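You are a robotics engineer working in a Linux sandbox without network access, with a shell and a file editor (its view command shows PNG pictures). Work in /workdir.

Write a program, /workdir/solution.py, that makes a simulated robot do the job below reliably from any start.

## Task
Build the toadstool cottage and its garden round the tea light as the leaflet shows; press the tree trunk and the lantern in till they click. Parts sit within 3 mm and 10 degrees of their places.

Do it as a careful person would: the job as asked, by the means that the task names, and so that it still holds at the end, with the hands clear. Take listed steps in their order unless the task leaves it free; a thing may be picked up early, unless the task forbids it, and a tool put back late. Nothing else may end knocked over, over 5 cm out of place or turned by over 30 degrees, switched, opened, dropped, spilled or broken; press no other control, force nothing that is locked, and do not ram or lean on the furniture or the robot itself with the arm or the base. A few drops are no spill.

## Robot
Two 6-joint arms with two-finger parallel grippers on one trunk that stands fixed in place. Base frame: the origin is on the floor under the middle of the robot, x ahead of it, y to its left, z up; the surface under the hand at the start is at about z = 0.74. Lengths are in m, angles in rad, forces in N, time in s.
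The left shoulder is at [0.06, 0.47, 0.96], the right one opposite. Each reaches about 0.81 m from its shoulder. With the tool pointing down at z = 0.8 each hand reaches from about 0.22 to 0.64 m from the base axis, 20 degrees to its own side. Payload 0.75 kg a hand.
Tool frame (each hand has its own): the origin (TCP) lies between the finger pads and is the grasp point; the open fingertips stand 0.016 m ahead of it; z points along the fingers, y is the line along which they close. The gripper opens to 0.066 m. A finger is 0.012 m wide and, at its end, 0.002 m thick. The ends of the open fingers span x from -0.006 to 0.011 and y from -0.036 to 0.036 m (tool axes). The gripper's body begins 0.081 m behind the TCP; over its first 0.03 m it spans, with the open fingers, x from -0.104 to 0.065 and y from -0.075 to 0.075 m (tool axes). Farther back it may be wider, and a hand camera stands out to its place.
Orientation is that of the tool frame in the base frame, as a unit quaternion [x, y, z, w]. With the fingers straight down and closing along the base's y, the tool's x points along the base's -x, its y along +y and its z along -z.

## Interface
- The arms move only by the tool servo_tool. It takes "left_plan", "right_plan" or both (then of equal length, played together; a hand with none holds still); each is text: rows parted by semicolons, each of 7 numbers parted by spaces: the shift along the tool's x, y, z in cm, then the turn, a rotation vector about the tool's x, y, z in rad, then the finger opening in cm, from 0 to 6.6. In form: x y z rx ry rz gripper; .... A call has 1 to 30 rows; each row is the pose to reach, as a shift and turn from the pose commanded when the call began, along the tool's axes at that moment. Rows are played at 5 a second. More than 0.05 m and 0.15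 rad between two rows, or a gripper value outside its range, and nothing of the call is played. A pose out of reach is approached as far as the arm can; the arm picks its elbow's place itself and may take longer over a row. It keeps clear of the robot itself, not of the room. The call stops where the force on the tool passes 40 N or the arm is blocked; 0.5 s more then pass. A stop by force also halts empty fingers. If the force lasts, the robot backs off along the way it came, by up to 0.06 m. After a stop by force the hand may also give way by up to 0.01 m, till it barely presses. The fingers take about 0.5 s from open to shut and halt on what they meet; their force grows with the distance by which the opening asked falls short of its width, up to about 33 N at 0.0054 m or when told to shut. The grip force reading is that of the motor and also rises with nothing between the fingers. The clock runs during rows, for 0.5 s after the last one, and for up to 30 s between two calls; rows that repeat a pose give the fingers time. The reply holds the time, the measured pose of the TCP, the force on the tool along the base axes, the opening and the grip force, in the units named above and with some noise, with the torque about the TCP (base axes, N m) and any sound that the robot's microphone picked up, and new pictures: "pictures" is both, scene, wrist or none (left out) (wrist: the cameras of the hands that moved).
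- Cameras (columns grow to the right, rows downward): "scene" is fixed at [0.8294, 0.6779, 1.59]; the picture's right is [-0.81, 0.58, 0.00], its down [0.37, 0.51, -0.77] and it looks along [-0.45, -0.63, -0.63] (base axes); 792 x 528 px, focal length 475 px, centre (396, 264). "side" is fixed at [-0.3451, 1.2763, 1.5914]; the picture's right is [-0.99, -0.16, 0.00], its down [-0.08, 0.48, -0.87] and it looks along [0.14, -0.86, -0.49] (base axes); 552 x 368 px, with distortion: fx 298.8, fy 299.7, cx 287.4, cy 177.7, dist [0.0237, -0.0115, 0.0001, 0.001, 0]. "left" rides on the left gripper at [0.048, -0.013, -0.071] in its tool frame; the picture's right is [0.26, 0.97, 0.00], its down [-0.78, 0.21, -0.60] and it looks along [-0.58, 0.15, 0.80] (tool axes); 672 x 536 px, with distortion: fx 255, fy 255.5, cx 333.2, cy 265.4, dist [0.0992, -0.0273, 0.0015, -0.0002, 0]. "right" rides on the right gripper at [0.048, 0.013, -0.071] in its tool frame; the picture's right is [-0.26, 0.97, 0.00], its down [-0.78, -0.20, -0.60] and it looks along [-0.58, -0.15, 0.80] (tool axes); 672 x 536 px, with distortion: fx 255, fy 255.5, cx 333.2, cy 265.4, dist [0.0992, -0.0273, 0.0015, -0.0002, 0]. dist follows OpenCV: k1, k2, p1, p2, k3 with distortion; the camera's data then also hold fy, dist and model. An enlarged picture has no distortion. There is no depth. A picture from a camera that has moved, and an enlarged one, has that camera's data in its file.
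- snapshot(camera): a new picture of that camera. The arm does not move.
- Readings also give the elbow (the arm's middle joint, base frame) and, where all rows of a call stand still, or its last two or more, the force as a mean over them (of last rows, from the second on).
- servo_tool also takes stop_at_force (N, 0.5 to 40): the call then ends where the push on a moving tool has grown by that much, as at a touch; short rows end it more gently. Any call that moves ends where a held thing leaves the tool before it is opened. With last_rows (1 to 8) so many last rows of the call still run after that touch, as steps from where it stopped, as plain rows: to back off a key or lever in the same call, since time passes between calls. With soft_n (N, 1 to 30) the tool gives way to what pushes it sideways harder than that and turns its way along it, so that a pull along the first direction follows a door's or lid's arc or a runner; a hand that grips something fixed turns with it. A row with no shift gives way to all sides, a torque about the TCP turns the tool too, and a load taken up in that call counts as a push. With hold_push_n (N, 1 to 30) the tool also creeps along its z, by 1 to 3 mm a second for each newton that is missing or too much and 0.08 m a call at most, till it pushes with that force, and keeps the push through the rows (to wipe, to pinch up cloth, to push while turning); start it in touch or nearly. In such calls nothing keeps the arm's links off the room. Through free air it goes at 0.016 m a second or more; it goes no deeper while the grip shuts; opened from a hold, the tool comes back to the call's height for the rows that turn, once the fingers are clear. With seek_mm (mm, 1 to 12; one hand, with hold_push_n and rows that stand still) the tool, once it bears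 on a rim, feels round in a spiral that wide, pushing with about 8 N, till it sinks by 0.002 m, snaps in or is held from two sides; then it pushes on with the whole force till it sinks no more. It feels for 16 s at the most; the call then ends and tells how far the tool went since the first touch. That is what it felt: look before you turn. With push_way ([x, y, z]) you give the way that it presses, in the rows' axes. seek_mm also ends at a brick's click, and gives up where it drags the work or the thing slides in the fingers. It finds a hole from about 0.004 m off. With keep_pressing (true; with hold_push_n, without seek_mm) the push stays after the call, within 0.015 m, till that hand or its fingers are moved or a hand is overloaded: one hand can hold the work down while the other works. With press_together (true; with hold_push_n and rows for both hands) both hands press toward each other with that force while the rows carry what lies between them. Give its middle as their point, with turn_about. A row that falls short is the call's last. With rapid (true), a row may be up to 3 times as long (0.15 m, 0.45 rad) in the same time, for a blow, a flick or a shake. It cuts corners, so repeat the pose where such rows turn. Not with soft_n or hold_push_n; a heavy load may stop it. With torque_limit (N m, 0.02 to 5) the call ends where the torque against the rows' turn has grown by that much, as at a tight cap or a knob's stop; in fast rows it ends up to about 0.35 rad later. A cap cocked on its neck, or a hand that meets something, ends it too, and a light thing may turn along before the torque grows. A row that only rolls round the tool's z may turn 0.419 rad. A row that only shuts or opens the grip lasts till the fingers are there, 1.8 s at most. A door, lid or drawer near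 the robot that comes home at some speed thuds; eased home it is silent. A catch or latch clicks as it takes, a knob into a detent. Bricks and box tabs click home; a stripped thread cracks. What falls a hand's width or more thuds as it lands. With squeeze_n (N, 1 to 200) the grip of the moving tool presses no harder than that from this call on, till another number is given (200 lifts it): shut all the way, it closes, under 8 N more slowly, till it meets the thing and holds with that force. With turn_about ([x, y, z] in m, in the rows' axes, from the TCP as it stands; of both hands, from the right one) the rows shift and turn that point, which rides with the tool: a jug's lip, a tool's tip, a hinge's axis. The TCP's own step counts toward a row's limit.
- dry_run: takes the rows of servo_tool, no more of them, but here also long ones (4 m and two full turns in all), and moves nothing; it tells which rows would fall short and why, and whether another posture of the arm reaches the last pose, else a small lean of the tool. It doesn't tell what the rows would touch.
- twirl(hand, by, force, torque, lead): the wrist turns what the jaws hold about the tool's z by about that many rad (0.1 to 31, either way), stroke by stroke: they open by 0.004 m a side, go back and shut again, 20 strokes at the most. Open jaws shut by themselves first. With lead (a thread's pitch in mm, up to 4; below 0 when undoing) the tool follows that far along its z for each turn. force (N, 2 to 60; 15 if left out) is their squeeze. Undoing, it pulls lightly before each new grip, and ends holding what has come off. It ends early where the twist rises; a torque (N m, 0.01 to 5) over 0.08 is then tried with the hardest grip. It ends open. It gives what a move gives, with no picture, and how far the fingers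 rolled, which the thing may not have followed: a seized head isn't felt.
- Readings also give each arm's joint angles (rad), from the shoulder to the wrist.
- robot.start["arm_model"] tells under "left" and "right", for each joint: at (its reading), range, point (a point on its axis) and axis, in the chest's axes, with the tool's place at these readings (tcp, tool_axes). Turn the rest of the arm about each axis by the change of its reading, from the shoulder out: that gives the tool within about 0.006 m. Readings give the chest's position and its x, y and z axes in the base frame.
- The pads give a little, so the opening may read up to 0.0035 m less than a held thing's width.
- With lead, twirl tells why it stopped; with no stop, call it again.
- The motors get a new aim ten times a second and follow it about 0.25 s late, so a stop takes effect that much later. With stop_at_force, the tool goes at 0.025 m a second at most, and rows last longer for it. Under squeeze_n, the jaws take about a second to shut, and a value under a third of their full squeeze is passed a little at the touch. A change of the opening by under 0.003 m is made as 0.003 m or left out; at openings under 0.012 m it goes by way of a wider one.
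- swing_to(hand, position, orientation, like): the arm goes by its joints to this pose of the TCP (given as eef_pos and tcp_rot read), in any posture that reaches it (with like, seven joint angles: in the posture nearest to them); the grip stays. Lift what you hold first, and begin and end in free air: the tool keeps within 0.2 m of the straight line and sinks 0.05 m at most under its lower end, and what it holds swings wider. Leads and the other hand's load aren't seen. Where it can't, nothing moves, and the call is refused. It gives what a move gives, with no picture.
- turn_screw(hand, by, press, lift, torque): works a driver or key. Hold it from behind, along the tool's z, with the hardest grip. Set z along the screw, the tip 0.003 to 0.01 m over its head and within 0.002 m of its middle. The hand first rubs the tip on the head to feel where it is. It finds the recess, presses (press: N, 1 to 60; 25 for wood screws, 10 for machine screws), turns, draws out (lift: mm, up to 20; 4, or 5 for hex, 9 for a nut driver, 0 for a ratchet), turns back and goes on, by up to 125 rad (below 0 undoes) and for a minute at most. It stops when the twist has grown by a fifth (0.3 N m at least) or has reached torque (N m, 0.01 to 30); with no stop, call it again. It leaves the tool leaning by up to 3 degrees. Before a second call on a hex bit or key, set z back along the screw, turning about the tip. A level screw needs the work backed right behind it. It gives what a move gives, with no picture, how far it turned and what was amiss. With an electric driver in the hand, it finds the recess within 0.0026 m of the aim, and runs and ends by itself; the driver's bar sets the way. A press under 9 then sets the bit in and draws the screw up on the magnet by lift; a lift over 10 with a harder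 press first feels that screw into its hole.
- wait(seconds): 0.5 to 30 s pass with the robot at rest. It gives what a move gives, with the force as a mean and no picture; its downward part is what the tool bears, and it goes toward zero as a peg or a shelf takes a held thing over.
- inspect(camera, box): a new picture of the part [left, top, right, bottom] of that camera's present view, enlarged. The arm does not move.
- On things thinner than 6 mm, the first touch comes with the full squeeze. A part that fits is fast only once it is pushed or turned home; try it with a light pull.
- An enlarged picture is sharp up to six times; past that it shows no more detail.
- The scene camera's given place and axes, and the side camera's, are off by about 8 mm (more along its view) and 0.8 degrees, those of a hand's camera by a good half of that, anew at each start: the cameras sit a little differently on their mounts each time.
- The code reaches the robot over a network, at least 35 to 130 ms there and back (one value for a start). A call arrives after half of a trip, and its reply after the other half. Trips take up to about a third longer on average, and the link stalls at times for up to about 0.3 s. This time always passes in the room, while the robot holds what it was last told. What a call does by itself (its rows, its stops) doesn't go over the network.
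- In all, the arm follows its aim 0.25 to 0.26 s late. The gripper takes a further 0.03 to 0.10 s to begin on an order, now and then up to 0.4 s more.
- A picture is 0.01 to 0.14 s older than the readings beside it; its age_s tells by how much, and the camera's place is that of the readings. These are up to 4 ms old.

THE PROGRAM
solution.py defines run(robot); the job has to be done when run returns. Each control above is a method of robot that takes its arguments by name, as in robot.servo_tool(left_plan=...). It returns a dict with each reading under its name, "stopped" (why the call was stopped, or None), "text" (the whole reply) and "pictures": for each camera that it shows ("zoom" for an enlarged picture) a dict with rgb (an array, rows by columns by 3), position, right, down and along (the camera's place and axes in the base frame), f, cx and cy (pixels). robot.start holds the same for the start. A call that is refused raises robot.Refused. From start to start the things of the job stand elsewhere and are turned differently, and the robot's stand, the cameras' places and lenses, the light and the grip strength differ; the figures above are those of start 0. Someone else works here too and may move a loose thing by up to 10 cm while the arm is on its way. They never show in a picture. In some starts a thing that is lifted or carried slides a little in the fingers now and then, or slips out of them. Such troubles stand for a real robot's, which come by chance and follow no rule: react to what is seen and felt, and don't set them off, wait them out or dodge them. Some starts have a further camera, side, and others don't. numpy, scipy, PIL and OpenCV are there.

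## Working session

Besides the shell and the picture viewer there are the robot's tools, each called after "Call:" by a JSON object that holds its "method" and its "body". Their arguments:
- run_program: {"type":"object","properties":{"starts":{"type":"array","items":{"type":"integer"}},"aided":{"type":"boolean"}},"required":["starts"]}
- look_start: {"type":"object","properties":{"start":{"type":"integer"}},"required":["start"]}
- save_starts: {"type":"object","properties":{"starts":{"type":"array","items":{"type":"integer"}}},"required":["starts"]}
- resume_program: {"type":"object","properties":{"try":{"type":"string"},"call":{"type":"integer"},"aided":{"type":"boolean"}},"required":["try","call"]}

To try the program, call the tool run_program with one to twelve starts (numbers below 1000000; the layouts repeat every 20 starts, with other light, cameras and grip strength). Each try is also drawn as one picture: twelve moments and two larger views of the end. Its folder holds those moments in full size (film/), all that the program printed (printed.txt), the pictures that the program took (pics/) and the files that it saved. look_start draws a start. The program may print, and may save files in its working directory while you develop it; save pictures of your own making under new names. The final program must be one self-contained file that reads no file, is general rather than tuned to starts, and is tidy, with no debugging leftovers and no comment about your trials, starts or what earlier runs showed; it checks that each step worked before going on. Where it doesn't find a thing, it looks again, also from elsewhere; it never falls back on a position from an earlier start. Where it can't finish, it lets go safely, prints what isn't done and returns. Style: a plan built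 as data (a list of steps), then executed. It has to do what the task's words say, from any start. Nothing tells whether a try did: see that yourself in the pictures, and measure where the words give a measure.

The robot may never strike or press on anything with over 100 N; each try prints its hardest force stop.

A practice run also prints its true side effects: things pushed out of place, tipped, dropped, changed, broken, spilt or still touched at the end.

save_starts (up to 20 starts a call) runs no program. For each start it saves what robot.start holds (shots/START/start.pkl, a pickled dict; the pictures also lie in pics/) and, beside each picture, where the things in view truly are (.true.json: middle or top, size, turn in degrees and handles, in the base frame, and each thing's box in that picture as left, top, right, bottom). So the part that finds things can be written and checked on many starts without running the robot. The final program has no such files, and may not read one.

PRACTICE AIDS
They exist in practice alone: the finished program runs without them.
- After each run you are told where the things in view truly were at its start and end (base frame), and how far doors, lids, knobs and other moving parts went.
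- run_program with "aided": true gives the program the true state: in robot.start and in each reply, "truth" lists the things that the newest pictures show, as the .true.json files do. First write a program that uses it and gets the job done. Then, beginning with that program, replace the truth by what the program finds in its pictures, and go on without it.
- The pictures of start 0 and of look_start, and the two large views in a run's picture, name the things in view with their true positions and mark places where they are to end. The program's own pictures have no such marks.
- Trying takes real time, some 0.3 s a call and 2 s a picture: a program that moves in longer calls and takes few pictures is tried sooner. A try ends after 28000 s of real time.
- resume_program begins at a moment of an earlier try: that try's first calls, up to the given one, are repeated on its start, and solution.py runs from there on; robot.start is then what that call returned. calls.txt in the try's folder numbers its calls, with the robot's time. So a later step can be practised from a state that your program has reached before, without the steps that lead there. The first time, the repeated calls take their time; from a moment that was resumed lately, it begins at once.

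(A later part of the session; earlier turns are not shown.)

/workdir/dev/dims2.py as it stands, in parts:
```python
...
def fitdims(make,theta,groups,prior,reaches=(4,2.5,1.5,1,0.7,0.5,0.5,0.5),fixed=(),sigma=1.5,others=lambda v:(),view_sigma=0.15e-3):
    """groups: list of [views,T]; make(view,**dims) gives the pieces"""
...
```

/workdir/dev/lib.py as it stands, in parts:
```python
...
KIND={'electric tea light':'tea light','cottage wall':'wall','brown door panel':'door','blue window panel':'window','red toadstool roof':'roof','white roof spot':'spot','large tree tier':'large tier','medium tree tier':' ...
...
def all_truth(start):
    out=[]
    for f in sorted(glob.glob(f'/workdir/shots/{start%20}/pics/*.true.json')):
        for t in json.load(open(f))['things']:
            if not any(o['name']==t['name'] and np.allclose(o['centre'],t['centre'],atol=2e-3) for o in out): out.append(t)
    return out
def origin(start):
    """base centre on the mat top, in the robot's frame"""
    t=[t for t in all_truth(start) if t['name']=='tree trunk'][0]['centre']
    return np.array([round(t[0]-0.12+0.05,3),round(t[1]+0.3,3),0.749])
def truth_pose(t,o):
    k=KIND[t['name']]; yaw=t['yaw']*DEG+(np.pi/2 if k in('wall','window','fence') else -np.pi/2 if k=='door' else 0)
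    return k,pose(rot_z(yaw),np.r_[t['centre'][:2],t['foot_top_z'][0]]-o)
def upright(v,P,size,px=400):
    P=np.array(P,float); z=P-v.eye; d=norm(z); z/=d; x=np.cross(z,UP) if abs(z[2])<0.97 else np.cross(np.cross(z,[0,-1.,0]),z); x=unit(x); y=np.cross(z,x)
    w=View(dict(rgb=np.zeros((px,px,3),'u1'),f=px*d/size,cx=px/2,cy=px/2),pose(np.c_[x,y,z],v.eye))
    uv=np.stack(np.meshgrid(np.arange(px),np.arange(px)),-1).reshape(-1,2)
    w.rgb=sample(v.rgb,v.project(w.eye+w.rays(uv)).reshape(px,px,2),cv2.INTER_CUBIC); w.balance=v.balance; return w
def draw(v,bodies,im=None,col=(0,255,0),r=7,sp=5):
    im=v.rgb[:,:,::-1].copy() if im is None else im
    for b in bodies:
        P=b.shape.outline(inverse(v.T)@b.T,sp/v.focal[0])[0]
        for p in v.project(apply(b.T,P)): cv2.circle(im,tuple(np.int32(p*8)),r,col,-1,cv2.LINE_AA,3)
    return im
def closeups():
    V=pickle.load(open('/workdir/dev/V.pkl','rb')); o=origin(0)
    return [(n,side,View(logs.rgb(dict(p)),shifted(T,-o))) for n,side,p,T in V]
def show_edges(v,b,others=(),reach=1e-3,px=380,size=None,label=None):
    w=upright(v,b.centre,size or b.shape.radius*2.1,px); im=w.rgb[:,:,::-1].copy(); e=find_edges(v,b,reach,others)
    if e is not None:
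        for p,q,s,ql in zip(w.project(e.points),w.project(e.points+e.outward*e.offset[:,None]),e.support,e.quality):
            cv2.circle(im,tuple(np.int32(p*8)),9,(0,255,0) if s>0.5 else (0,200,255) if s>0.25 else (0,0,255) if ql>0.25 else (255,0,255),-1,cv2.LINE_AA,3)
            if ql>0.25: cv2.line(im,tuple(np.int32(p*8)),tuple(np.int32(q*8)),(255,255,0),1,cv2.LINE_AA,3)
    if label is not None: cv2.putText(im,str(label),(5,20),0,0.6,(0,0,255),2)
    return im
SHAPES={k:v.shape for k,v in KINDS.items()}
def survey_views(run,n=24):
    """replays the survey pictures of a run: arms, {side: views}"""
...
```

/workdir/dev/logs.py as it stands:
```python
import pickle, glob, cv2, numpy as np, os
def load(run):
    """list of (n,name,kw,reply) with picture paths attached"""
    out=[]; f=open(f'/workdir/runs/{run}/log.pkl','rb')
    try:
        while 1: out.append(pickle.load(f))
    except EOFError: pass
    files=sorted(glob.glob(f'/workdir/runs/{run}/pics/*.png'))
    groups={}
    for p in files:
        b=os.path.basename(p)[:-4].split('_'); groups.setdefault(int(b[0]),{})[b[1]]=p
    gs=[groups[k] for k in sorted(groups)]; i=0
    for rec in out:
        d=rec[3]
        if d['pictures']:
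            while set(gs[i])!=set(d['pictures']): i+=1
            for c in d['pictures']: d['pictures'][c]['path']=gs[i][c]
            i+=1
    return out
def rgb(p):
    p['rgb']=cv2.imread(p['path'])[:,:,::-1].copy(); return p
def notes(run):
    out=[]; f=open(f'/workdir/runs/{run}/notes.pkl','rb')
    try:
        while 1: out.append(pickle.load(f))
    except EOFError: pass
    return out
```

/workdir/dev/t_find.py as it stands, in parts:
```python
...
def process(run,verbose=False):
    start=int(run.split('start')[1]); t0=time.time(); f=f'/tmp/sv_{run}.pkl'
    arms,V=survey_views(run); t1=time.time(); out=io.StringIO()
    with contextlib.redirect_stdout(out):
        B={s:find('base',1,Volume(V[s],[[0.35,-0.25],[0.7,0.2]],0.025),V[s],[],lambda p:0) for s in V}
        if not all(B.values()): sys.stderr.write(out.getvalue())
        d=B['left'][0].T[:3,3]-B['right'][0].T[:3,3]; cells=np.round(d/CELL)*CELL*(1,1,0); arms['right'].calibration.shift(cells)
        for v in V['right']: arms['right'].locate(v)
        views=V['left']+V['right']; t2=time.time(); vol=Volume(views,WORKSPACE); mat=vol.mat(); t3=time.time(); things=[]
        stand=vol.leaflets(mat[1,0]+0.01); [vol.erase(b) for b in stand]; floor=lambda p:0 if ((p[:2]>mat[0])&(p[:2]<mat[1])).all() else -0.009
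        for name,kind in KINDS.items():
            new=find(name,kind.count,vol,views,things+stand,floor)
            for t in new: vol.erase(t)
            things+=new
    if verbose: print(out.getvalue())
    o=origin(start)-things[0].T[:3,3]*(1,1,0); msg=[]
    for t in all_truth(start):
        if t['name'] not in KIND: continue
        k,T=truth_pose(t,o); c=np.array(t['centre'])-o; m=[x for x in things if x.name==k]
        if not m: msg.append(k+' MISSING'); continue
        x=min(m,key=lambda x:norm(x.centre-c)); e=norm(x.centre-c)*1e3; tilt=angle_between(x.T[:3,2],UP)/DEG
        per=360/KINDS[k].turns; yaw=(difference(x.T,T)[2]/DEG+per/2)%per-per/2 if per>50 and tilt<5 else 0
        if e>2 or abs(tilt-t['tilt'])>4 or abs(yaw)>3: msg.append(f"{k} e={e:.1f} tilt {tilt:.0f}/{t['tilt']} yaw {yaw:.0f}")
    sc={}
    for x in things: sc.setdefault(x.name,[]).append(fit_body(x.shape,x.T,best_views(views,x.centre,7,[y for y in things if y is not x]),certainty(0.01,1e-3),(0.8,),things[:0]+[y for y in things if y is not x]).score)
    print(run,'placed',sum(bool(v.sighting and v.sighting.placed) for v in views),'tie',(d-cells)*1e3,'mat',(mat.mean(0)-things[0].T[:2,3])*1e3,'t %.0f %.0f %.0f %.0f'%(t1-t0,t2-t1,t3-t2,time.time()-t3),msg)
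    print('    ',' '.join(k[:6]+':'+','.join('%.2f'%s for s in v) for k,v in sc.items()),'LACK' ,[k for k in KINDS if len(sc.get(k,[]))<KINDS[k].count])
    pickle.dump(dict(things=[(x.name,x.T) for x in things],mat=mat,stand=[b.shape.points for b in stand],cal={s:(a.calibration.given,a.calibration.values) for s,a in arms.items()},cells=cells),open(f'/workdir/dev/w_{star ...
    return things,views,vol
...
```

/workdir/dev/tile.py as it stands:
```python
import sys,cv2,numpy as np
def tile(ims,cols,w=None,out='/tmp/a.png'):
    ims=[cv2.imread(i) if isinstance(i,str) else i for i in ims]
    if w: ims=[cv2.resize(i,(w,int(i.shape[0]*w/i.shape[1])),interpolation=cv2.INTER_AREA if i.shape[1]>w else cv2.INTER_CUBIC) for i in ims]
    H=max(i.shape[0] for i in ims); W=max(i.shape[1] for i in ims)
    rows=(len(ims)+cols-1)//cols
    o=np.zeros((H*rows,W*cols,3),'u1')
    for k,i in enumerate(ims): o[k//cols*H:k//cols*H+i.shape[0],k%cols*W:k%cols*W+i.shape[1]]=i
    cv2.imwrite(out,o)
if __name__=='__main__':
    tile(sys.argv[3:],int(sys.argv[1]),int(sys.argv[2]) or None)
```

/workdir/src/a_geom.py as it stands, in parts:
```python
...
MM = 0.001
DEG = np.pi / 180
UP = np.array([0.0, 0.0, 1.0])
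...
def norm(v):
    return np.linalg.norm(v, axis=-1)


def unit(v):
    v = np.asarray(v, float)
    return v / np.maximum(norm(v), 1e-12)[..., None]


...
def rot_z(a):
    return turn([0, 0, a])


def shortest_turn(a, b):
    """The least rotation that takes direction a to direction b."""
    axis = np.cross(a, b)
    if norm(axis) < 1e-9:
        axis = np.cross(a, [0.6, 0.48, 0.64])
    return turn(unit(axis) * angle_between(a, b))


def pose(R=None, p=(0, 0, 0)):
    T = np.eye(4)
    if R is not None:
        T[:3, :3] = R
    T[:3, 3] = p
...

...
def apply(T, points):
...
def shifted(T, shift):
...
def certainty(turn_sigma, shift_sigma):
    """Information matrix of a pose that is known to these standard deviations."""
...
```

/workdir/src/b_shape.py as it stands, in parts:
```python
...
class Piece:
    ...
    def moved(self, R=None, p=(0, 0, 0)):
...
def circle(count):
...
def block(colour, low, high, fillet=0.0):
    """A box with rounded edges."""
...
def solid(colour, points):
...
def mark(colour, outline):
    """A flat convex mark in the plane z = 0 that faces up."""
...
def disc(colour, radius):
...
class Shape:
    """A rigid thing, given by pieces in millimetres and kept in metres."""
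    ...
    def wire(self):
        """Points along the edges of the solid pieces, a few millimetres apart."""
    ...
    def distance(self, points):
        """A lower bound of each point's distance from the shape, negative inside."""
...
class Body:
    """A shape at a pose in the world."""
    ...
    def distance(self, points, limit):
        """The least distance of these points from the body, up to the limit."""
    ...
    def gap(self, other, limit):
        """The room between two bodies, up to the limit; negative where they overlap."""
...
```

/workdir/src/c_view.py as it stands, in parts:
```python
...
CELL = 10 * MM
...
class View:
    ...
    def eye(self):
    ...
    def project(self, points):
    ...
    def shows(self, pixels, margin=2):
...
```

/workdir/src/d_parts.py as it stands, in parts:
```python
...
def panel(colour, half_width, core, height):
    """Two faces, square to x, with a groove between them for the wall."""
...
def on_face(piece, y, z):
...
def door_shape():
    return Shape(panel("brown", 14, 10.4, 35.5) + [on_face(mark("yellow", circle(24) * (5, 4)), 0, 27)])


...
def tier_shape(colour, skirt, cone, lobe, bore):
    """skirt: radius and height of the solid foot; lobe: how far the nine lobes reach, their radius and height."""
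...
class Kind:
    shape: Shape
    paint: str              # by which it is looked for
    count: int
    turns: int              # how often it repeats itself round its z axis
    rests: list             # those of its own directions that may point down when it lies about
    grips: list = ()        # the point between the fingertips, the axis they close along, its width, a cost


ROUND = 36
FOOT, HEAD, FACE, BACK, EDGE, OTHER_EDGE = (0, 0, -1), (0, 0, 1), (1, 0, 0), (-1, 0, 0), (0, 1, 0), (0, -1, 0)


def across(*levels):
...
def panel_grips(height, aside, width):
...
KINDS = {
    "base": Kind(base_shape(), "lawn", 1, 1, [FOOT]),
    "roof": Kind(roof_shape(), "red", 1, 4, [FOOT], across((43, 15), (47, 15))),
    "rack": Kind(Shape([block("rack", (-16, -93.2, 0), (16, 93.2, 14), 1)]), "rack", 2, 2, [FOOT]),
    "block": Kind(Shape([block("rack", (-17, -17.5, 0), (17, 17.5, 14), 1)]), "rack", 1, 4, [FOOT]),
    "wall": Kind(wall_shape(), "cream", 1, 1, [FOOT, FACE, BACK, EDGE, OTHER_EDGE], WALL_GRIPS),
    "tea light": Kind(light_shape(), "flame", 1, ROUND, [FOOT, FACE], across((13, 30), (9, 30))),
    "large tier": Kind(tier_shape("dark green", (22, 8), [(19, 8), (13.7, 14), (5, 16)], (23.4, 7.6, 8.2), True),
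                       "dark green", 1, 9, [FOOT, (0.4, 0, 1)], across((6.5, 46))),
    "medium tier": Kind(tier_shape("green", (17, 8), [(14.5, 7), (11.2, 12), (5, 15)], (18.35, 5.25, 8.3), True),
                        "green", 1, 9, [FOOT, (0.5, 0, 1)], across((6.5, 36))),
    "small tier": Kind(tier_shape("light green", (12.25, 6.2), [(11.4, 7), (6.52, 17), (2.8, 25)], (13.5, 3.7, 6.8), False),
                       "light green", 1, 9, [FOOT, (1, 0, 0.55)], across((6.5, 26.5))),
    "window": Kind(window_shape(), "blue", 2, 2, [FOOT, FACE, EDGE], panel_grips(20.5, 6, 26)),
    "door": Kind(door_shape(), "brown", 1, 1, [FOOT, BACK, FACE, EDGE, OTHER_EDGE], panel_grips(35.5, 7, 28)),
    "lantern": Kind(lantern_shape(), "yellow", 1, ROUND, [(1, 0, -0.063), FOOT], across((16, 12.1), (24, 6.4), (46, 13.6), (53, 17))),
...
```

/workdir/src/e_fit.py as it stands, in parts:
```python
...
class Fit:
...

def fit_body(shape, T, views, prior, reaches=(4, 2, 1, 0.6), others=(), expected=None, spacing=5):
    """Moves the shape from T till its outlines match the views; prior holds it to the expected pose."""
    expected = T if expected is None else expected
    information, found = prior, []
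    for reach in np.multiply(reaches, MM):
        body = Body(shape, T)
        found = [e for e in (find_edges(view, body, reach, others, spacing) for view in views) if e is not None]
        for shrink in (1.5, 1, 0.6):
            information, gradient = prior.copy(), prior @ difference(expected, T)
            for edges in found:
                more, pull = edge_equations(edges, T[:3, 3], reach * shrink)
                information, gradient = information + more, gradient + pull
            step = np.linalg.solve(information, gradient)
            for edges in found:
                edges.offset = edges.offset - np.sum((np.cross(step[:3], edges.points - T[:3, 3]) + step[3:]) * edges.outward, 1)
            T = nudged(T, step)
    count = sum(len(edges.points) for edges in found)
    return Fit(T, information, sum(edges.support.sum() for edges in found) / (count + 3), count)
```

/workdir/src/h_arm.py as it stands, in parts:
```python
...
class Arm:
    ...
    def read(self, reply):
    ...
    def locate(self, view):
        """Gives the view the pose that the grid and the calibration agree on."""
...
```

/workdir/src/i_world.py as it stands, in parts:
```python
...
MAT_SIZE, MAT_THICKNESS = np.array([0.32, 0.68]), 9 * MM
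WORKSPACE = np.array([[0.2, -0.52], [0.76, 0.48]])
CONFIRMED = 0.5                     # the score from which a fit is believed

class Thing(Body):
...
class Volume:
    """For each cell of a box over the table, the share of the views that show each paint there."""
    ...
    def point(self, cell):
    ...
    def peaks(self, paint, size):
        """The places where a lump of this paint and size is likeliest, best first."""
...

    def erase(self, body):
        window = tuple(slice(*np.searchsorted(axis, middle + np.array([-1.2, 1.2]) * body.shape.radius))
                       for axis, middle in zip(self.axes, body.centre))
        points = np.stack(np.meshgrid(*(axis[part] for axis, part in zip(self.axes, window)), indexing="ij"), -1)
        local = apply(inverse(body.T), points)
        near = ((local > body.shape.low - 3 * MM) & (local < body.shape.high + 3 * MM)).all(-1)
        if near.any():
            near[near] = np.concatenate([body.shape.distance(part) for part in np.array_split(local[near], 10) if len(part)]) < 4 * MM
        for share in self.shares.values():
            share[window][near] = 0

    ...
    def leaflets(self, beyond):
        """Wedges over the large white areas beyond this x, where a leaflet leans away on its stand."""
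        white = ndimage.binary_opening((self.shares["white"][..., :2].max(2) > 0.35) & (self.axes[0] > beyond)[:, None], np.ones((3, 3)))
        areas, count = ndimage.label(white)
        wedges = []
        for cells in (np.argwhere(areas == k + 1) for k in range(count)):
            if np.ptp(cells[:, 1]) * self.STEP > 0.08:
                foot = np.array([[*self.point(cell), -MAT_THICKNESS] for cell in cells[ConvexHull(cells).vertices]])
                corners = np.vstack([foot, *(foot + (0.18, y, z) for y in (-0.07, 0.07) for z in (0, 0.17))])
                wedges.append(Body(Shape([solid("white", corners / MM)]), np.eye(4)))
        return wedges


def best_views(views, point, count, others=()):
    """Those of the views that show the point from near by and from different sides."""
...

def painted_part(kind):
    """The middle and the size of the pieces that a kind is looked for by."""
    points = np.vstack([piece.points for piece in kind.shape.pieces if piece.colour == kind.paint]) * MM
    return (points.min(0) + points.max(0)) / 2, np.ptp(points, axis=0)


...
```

View /tmp/a.png

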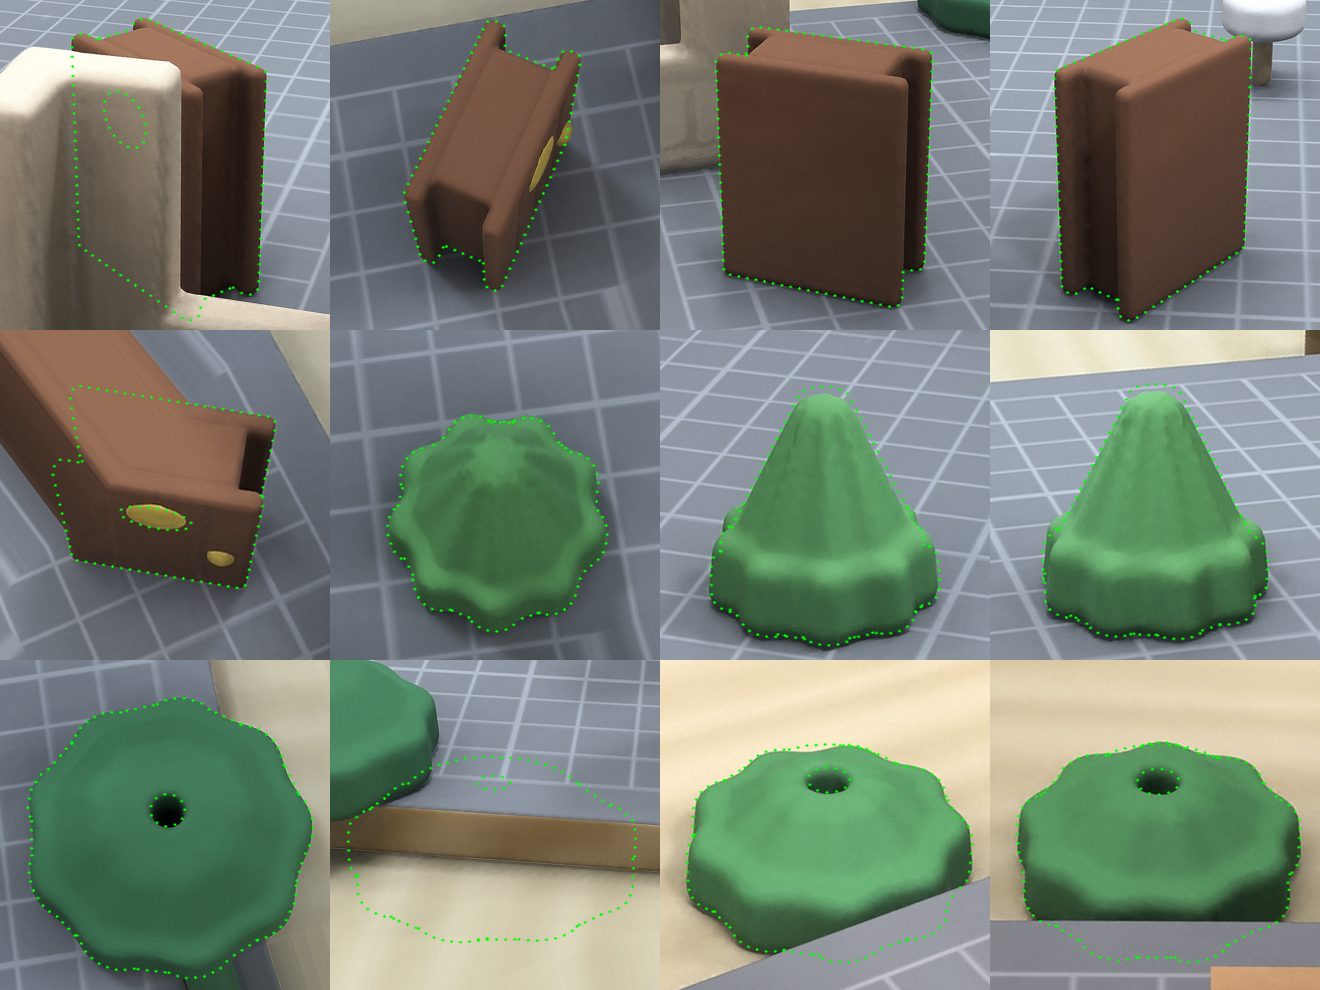

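```bash
cd /workdir && cat > /tmp/t.py <<'E'
from dims2 import *
C=closeups(); o=origin(0); TT=[truth_pose(t,o) for t in all_truth(0) if t['name'] in KIND]
mat=Body(Shape([block('mat',(-210,-340,-9),(110,340,0))]),np.eye(4))
def grp(name,n=9):
    T=[T for k,T in TT if k==name][0]; b=Body(SHAPES[name],T)
    vs=[v for _,_,v in C if v.shows(v.project(b.centre),30) and (b.centre-v.eye)@v.T[:3,2]>0]
    vs.sort(key=lambda v:norm(v.eye-b.centre)/v.focal[0]); oth=[Body(SHAPES[k],X) for k,X in TT if X is not T]+[mat]
    f=fit_body(b.shape,T,vs[:n],certainty([0.01,0.01,0.3],2e-3),others=oth)
    vs=[v for v in vs[:n] if fit_body(b.shape,f.T,[v],certainty(0.001,1e-4),(1,),others=oth).score>0.3]; print(name,len(vs),f.score)
    return [[vs,f.T]],(lambda v:oth)
pr=certainty([0.002,0.002,0.1],[1e-3,1e-3,0.05e-3]); ims=[]
g,oth=grp('door',14)
B=fitdims(lambda v,ry,rz,z,ky,kz,kr,x:panel("brown",14,10.4,35.5)+[on_face(mark("yellow",circle(24)*(ry,rz)),0,z).moved(p=(x,0,0)),on_face(disc("yellow",kr),ky,kz).moved(p=(x,0,0))],dict(ry=4.5,rz=4.2,z=27,ky=8,kz=15,kr=2,x=0),g,pr,others=oth)
for name,d in(('small tier',dict(sr=12.25,sh=6.2,r0=11.2,r1=2.8,z1=22.5,r2=1.2,z2=24,reach=13.5,rad=3.7,h=6.8)),('medium tier',dict(sr=17,sh=8,r0=14.5,r1=8,z1=13,r2=4,z2=15,reach=18.35,rad=5.25,h=8.3)),('large tier',dict(sr=22,sh=8,r0=19,r1=10,z1=14,r2=4,z2=16,reach=23.4,rad=7.6,h=8.2))):
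    g,oth=grp(name,12); col=KINDS[name].paint
    B=fitdims(lambda v,sr,sh,r0,r1,z1,r2,z2,reach,rad,h:tier_shape(col,(sr,sh),[(r0,7),(r1,z1),(r2,z2)],(reach,rad,h),name!='small tier').pieces,d,g,pr,others=oth,sigma=1.0)
    for v,b in B[:4]: ims.append(draw(upright(v,b.centre,b.shape.radius*2.1,300),[b],r=6,sp=9))
tile(ims,4)
E
dev/py /tmp/t.py
```

```text
door 7 0.9294360191264255
dims {'ry': 4.14, 'rz': 4.48, 'z': 27.38, 'ky': 8.97, 'kz': 14.67, 'kr': 2.75, 'x': -0.11} mad 0.030 view shifts 0.04
   pose change [ 0.    0.01  0.01  0.   -0.   -0.  ]
small tier 5 0.7685006834579192
dims {'sr': 12.08, 'sh': 7.63, 'r0': 11.2, 'r1': 3.35, 'z1': 23.47, 'r2': 1.96, 'z2': 24.54, 'reach': 13.32, 'rad': 3.57, 'h': 8.58} mad 0.107 view shifts 0.14
   pose change [-0.03 -0.08  0.21  0.14 -0.01 -0.02]
medium tier 10 0.755579303899635
dims {'sr': 17.09, 'sh': 8.22, 'r0': 15.89, 'r1': 7.84, 'z1': 13.57, 'r2': 3.82, 'z2': 14.99, 'reach': 18.27, 'rad': 5.84, 'h': 8.6} mad 0.135 view shifts 0.14
   pose change [ 0.    0.21 -0.01 -0.09  0.   -0.02]
large tier 5 0.6087853585270219
dims {'sr': 21.97, 'sh': 8.34, 'r0': 20.4, 'r1': 11.96, 'z1': 14.85, 'r2': 4.0, 'z2': 15.69, 'reach': 23.37, 'rad': 8.52, 'h': 8.6} mad 0.112 view shifts 0.15
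   pose change [-0.07  0.05 -0.08 -0.02  0.02 -0.  ]
```

```bash
cd /workdir && python - <<'E'
s=open('src/d_parts.py').read()
s=s.replace('''[on_face(mark("yellow", circle(24) * (5, 4)), 0, 27)])''','''[on_face(disc("yellow", 4.3), 0, 27.4), on_face(disc("yellow", 2.4), 9, 14.7)])''')
s=s.replace('''tier_shape("dark green", (22, 8), [(19, 8), (13.7, 14), (5, 16)], (23.4, 7.6, 8.2), True)''','''tier_shape("dark green", (22, 8.3), [(20.4, 7), (12, 14.5), (4, 15.7)], (23.4, 8.5, 8.6), True)''')
s=s.replace('''tier_shape("green", (17, 8), [(14.5, 7), (11.2, 12), (5, 15)], (18.35, 5.25, 8.3), True)''','''tier_shape("green", (17.1, 8.2), [(15.9, 7), (7.8, 13.6), (3.8, 15)], (18.3, 5.8, 8.6), True)''')
s=s.replace('''tier_shape("light green", (12.25, 6.2), [(11.4, 7), (6.52, 17), (2.8, 25)], (13.5, 3.7, 6.8), False)''','''tier_shape("light green", (12.1, 7.8), [(11.2, 7), (3.35, 23.3), (2, 24.3)], (13.3, 3.6, 8.6), False)''')
open('src/d_parts.py','w').write(s)

s=open('src/i_world.py').read()
s=s.replace('''        areas, count = ndimage.label(white)
        wedges = []
        for cells in (np.argwhere(areas == k + 1) for k in range(count)):''','''        areas, count = ndimage.label(ndimage.binary_dilation(white, iterations=2))
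        wedges = []
        for cells in (np.argwhere(white & (areas == k + 1)) for k in range(count)):''')
s=s.replace("for y in (-0.07, 0.07) for z in (0, 0.17))","for y in (-0.12, 0.12) for z in (0, 0.17))")
s=s.replace('''    def erase(self, body):''','''    def best_shift(self, paint, points, shifts):
        """Of these shifts, the one that puts the points most into the paint, and the share that they get."""
        share = self.shares[paint]
        cells = np.round((points + shifts[:, None] - self.point((0, 0, 0))) / self.STEP).astype(int)
        means = share[tuple(np.clip(cells, 0, np.array(share.shape) - 1).T)].mean(0) - 3 * shifts[:, 2] - 0.5 * norm(shifts)
        return shifts[means.argmax()], means.max()

    def erase(self, body):''')
a=s.index('def painted_part(kind)')
s=s[:a]+'''class World:
    """The mat with the leaflets behind it, and the things that have been found."""

    def __init__(self, mat=WORKSPACE, leaflets=()):
        self.mat, self.leaflets, self.things = mat, list(leaflets), []
        corners = np.c_[mat, [-MAT_THICKNESS, 0]]
        self.slab = Body(Shape([block("mat", *((corners - corners.mean(0)) / MM))]), pose(p=corners.mean(0)))

    def named(self, name):
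        return [thing for thing in self.things if thing.name == name]

    def floor(self, points, margin=2 * MM):
        """The height of the mat or the table under each point."""
        over = ((points[..., :2] > self.mat[0] - margin) & (points[..., :2] < self.mat[1] + margin)).all(-1)
        return np.where(over, 0, -MAT_THICKNESS)

    def around(self, point, reach, but=()):
        return [body for body in self.things + self.leaflets
                if body not in but and norm(body.centre - point) < body.shape.radius + reach]

    def screens(self, point, but=()):
        """What may hide a thing at this point."""
        return self.around(point, 0.12, but) + [self.slab] * bool(self.floor(point, -0.04) < 0)

    def guesses(self, kind, rest, place, volume):
        """Likely poses of a kind that rests in this way with its painted part near the place."""
        painted = kind.painted
        probes = painted.wire[::len(painted.wire) // 80 + 1]
        probes = probes - unit(probes - painted.centre) * 1.5 * MM
        steps = np.linspace(-1, 1, 11) * max(0.5 * min(painted.radius, 0.06), 6 * MM)
        rises = np.arange(0, max(place[2] + 12 * MM, 10 * MM), 3 * MM)
        shifts = np.array(np.meshgrid(steps, steps, rises)).reshape(3, -1).T
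        found = []
        for yaw in np.arange(0, 360 / kind.turns if rest in (FOOT, HEAD) else 360, 15):
            R = rot_z(yaw * DEG) @ shortest_turn(rest, -UP)
            height = self.floor(place, -kind.shape.radius / 2) - (kind.shape.points @ R[2]).min()
            T = pose(R, [*(place - R @ painted.centre)[:2], height])
            shift, share = volume.best_shift(kind.paint, apply(T, probes), shifts)
            found.append((share, shifted(T, shift)))
        return [T for _, T in sorted(found, key=lambda entry: -entry[0])[:24 if kind.turns == ROUND else 12]]

    def recognise(self, kind, place, volume, views):
        """The best fit of a kind whose painted part lies about at this place."""
        shape, others = kind.shape, self.screens(place)
        views, prior = best_views(views, place, 7, others), certainty(12 * DEG, 6 * MM)
        best, spacing = Fit(np.eye(4), prior, 0.0, 0), 5 + 3 * (shape.radius > 0.04)

        def refined(T):
            return fit_body(shape, T, views, prior, (4, 2.5, 1.5, 0.8), others, spacing=spacing)

        for rest in kind.rests if len(views) > 1 else ():
            rough = [fit_body(shape, T, views[:4], prior, (7, 4, 2), others, spacing=1.5 * spacing)
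                     for T in self.guesses(kind, rest, place, volume)]
            best = max([best] + [refined(fit.T) for fit in sorted(rough, key=score)[-3:]], key=score)
            if best.score > 0.65:
                break
        if best.score > DOUBTFUL:
            best = max([best] + [refined(best.T @ pose(rot_z(a * DEG))) for a in kind.mistakes], key=score)
        return best

    def find(self, name, count, volume, views):
        """Looks for so many more things of a kind, and takes those that it finds into the world."""
        kind, found = KINDS[name], {}
        for place in volume.peaks(kind.paint, kind.painted.high - kind.painted.low)[:count + 3]:
            if any(body.distance(place[None], 1) < 2 * MM for body in [*self.things, *found]):
                continue
            fit = self.recognise(kind, place, volume, views)
            thing = Thing(name, fit.T)
            print('   ',name,place*1e3,fit and '%.2f %d'%(fit.score,fit.count))
            rivals = [other for other in found if other.gap(thing, MM) < 0]
            sunk = any(body.distance(apply(fit.T, kind.painted.wire), 1) < -4 * MM for body in self.things + self.leaflets)
            if fit.score > max([DOUBTFUL] + [found[other] for other in rivals]) and not sunk:
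                found = {other: value for other, value in found.items() if other not in rivals} | {thing: fit.score}
            if sum(value > CONFIRMED for value in found.values()) >= count:
                break
        for thing in sorted(found, key=found.get)[::-1][:count]:
            self.things.append(thing)
            volume.erase(thing)
'''
s=s.replace("CONFIRMED = 0.5                     # the score from which a fit is believed","DOUBTFUL, CONFIRMED = 0.35, 0.5     # scores of a fit")
open('src/i_world.py','w').write(s)
s=open('src/e_fit.py').read()
s=s.replace('''def fit_body(''','''def score(fit):
    return fit.score


def fit_body(''')
open('src/e_fit.py','w').write(s)
s=open('src/d_parts.py').read()
s=s.replace('''its width, a cost
''','''its width, a cost
    mistakes: list = ()     # turns about its z axis, in degrees, after which it looks much the same

    @cached_property
    def painted(self):
        return Shape([piece for piece in self.shape.pieces if piece.colour == self.paint])
''').replace("WALL_GRIPS),","WALL_GRIPS, (90, 180, 270)),").replace("panel_grips(35.5, 7, 28)),","panel_grips(35.5, 7, 28), (180,)),").replace('"lawn", 1, 1, [FOOT]),','"lawn", 1, 1, [FOOT], mistakes=(180,)),')
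open('src/d_parts.py','w').write(s)
s=open('dev/t_find.py').read()
a=s.index("        B={s:"); b=s.index("    if verbose:")
s=s[:a]+'''        B={}
        for s in V: w=World(); w.find('base',1,Volume(V[s],[[0.35,-0.25],[0.7,0.2]],0.025),V[s]); B[s]=w.things
        if not all(B.values()): sys.stderr.write(out.getvalue())
        d=B['left'][0].T[:3,3]-B['right'][0].T[:3,3]; cells=np.round(d/CELL)*CELL*(1,1,0); arms['right'].calibration.shift(cells)
        for v in V['right']: arms['right'].locate(v)
        views=V['left']+V['right']; t2=time.time(); vol=Volume(views,WORKSPACE); mat=vol.mat(); t3=time.time()
        stand=vol.leaflets(mat[1,0]+0.01); [vol.erase(b) for b in stand]; w=World(mat,stand)
        for name,kind in KINDS.items(): w.find(name,kind.count,vol,views)
        things=w.things
'''+s[b:]
s=s.replace("best_views(views,x.centre,7,[y for y in things if y is not x]),certainty(0.01,1e-3),(0.8,),things[:0]+[y for y in things if y is not x])","best_views(views,x.centre,7,w.screens(x.centre,[x])),certainty(0.01,1e-3),(0.8,),w.screens(x.centre,[x]))").replace("'t %.0f","len(stand),'t %.0f")
open('dev/t_find.py','w').write(s)
E
cat > dev/par <<'E'
#!/bin/bash
# par script mode runs... : two processes
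s=$1; m=$2; shift 2; a=(); b=(); i=0
for r in "$@"; do if ((i++%2)); then b+=($r); else a+=($r); fi; done
/workdir/dev/py $s $m "${a[@]}" > /tmp/o1 2>&1 & /workdir/dev/py $s $m "${b[@]}" > /tmp/o2 2>&1; wait; cat /tmp/o1 /tmp/o2
E
chmod +x dev/par; dev/par dev/t_find.py q 012_start{1,2,4,5,6,8,12,15}
```

```text
012_start1 placed 23 tie [-0.19 -1.18 -0.2 ] mat [-50.88  -1.03] 1 t 7 3 3 16 ['fence e=74.8 tilt 1/0 yaw 0']
     base:0.64 roof:0.87 rack:0.81,0.68 block:0.65 wall:0.78 tea li:0.74 large :0.91 medium:0.69 small :0.86 window:0.60,0.52 door:0.83 lanter:0.67 trunk:0.55 fence:0.74 spot:0.70,0.68,0.66,0.57 LACK ['fence']
012_start4 placed 24 tie [-0.05 -0.28  0.13] mat [-50.91   0.07] 1 t 8 3 3 32 ['door e=0.4 tilt 0/0 yaw 180', 'roof MISSING', 'fence e=74.9 tilt 2/0 yaw -0']
     base:0.73 rack:0.80,0.76 block:0.57 wall:0.43 tea li:0.72 large :0.90 medium:0.78 small :0.88 window:0.57,0.46 door:0.88 lanter:0.68 trunk:0.67 fence:0.69 spot:0.75,0.68,0.65,0.63 LACK ['roof', 'fence']
012_start6 placed 24 tie [ 0.04 -0.34  0.03] mat [-48.88  -1.  ] 1 t 7 2 3 27 ['wall MISSING', 'door e=0.4 tilt 1/0 yaw -179']
     base:0.68 roof:0.90 rack:0.77 block:0.58 tea li:0.65 large :0.91 medium:0.78 small :0.83 window:0.54,0.54 door:0.81 lanter:0.63 trunk:0.55 fence:0.57,0.52 spot:0.69,0.64,0.65,0.57 LACK ['rack', 'wall']
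012_start12 placed 24 tie [ 0.   -0.4   0.04] mat [-50.87   0.98] 1 t 7 2 3 36 ['fence MISSING', 'fence MISSING']
     base:0.68 roof:0.84 rack:0.84 block:0.58 wall:0.37 tea li:0.69 large :0.90 medium:0.81 small :0.79 window:0.45,0.36 door:0.83 lanter:0.38 trunk:0.60 spot:0.75,0.62,0.64,0.56 LACK ['rack', 'fence']
012_start2 placed 24 tie [ 0.04 -0.35 -0.03] mat [-49.92  -1.  ] 0 t 7 2 3 21 []
     base:0.64 roof:0.80 rack:0.83 block:0.59 wall:0.68 tea li:0.59 large :0.87 medium:0.75 small :0.82 window:0.56,0.53 door:0.82 lanter:0.61 trunk:0.54 fence:0.44,0.43 spot:0.67,0.57,0.53,0.48 LACK ['rack']
012_start5 placed 24 tie [ 0.03 -0.32  0.03] mat [-50.88   0.99] 1 t 8 2 3 16 ['fence e=74.9 tilt 2/0 yaw -0']
     base:0.68 roof:0.88 rack:0.75 block:0.57 wall:0.73 tea li:0.72 large :0.90 medium:0.84 small :0.81 window:0.65,0.55 door:0.83 lanter:0.54 trunk:0.59 fence:0.59 spot:0.73,0.70,0.67,0.58 LACK ['rack', 'fence']
012_start8 placed 24 tie [-0.02 -1.04 -0.08] mat [-48.89   0.97] 1 t 7 2 3 16 ['spot e=4.2 tilt 28/20 yaw 0', 'fence e=75.0 tilt 1/0 yaw -0']
     base:0.63 roof:0.85 rack:0.90,0.00 block:0.55 wall:0.85 tea li:0.77 large :0.86 medium:0.79 small :0.88 window:0.59,0.57 door:0.92 lanter:0.67 trunk:0.60 fence:0.75 spot:0.76,0.71,0.66,0.64 LACK ['fence']
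012_start15 placed 24 tie [-0.   -0.37 -0.02] mat [-49.88  -0.04] 1 t 7 2 3 30 ['wall MISSING', 'fence e=75.0 tilt 1/0 yaw -0']
     base:0.70 roof:0.87 rack:0.81,0.82 block:0.60 tea li:0.78 large :0.84 medium:0.86 small :0.84 window:0.65,0.47 door:0.91 lanter:0.45 trunk:0.68 fence:0.73 spot:0.78,0.75,0.72,0.72 LACK ['wall', 'fence']
```

```bash
cd /workdir && dev/par dev/t_find.py v 012_start{4,6,12,15} | grep -E "^ +(roof|wall|fence|rack|window|lantern) |^012" | cut -c1-110
```

```text
    roof [ 443. -286.   -6.] 0.00 0
    roof [710. -28.  54.] 0.08 202
    roof [ 698. -106.   45.] 0.08 260
    rack [602. 266.   6.] 0.80 336
    rack [ 596. -178.    6.] 0.70 276
    wall [650. 365.  18.] 0.43 390
    wall [ 383. -325.   -6.] 0.15 431
    wall [ 713. -184.   54.] 0.15 381
    wall [308. 233.  -6.] 0.20 254
    window [320. 203.  18.] 0.57 286
    window [404.  17.  18.] 0.46 313
    window [311. 197.  42.] 0.48 177
    window [431. -22.  54.] 0.06 346
    window [425. -13.  42.] 0.07 316
    lantern [ 497. -178.    9.] 0.68 262
    fence [ 680. -136.    9.] 0.20 200
    fence [683. -13.  12.] 0.20 250
    fence [689.  77.   9.] 0.22 201
    fence [680. -85.  12.] 0.18 221
    fence [ 599. -190.   30.] 0.69 171
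012_start4 placed 24 tie [-0.05 -0.28  0.13] mat [-50.91   0.07] 1 t 8 3 3 34 ['door e=0.4 tilt 0/0 yaw 180', 
    roof [ 494. -154.    3.] 0.80 407
    rack [602. 233.   6.] 0.84 214
    rack [ 596. -217.    6.] 0.22 339
    rack [ 269. -391.   12.] 0.09 201
    rack [ 272. -412.   -6.] 0.10 199
    rack [272. 161.  -6.] 0.24 244
    wall [632. 344.  21.] 0.40 368
    wall [302. 200.  -6.] 0.20 477
    wall [ 296. -229.   36.] 0.20 307
    wall [323. 374.  -6.] 0.23 352
    window [ 425. -310.   18.] 0.39 289
    window [392. 206.  15.] 0.45 319
    window [368. 197.  45.] 0.13 245
    window [410. 128.  54.] 0.06 213
    window [416. 209.  54.] 0.07 268
    lantern [ 674. -127.    0.] 0.38 202
    lantern [ 662. -145.   18.] 0.13 214
    lantern [ 635. -163.   54.] 0.12 207
    lantern [ 635. -118.   27.] 0.10 237
    fence [689. -97.  12.] 0.21 197
    fence [698. -10.   9.] 0.21 207
    fence [707.  71.   9.] 0.18 171
    fence [ 725. -163.   54.] 0.16 196
    fence [725. -79.  51.] 0.17 211
012_start12 placed 24 tie [ 0.   -0.4   0.04] mat [-50.87   0.98] 1 t 7 2 3 37 ['fence MISSING', 'fence MISSIN
    roof [ 518. -184.    0.] 0.88 435
    rack [611. 215.   6.] 0.80 346
    rack [ 605. -226.    6.] 0.27 313
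    rack [ 278. -412.   27.] 0.09 189
    rack [272. -22.  54.] 0.09 120
    rack [281. 170.  -6.] 0.11 261
    wall [338.  14.  -6.] 0.00 0
    wall [314. 221.   0.] 0.17 325
    wall [317. 167.  -6.] 0.14 409
    wall [ 326. -358.   -6.] 0.16 348
    window [ 437. -328.   15.] 0.54 300
    window [452. 137.  18.] 0.54 319
    lantern [ 470. -325.    9.] 0.63 232
    fence [698.  89.  12.] 0.21 174
    fence [719. -88.  12.] 0.22 194
    fence [707.  -1.   9.] 0.22 193
    fence [ 611. -241.   27.] 0.57 264
    fence [ 608. -166.   33.] 0.53 273
012_start6 placed 24 tie [ 0.04 -0.34  0.03] mat [-48.88  -1.  ] 1 t 8 2 3 26 ['wall MISSING', 'door e=0.4 til
    roof [ 515. -220.   -6.] 0.84 437
    rack [593. 206.   3.] 0.79 300
    rack [ 587. -238.    6.] 0.71 320
    wall [647. 257.  -6.] 0.23 363
    wall [ 698. -232.   54.] 0.14 363
    wall [317. 359.  -6.] 0.11 445
    wall [296. 209.  -6.] 0.18 437
    window [ 533. -142.   15.] 0.47 248
    window [479. 188.  18.] 0.65 295
    window [ 512. -184.   42.] 0.07 250
    window [479. 113.  54.] 0.06 253
    window [ 482. -145.   54.] 0.14 267
    lantern [ 623. -166.   12.] 0.48 202
    lantern [ 599. -217.   54.] 0.25 27
    fence [ 698. -115.   12.] 0.16 212
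    fence [ 701. -106.   12.] 0.19 216
    fence [ 677. -187.   15.] 0.18 221
    fence [716. -55.  12.] 0.24 192
    fence [ 590. -250.   30.] 0.74 207
012_start15 placed 24 tie [-0.   -0.37 -0.02] mat [-49.88  -0.04] 1 t 7 2 3 30 ['wall MISSING', 'fence e=75.0 
```

```bash
cd /workdir && cat >> dev/lib.py <<'E'
def world_of(start,run=None):
    w=pickle.load(open(f'/workdir/dev/w_{start%20}.pkl','rb')); W=World(w['mat'],[Body(Shape([solid('white',p/MM)]),np.eye(4)) for p in w['stand']]); W.things=[Thing(n,T) for n,T in w['things']]
    if run is None: return W,w
    arms,V=survey_views(run); arms['right'].calibration.shift(w['cells'])
    for v in V['right']: arms['right'].locate(v)
    return W,V['left']+V['right']
E
cat > /tmp/t.py <<'E'
from lib import *
ims=[]
for s,name in((12,'wall'),(12,'window'),(4,'door'),(12,'lantern')):
    W,views=world_of(s,f'012_start{s}'); x=W.named(name)[-1]; oth=W.screens(x.centre,[x])
    for v in best_views(views,x.centre,5,oth): ims.append(show_edges(v,x,oth,px=290))
tile(ims,5)
E
dev/py /tmp/t.py
```

```text
(no output)
```

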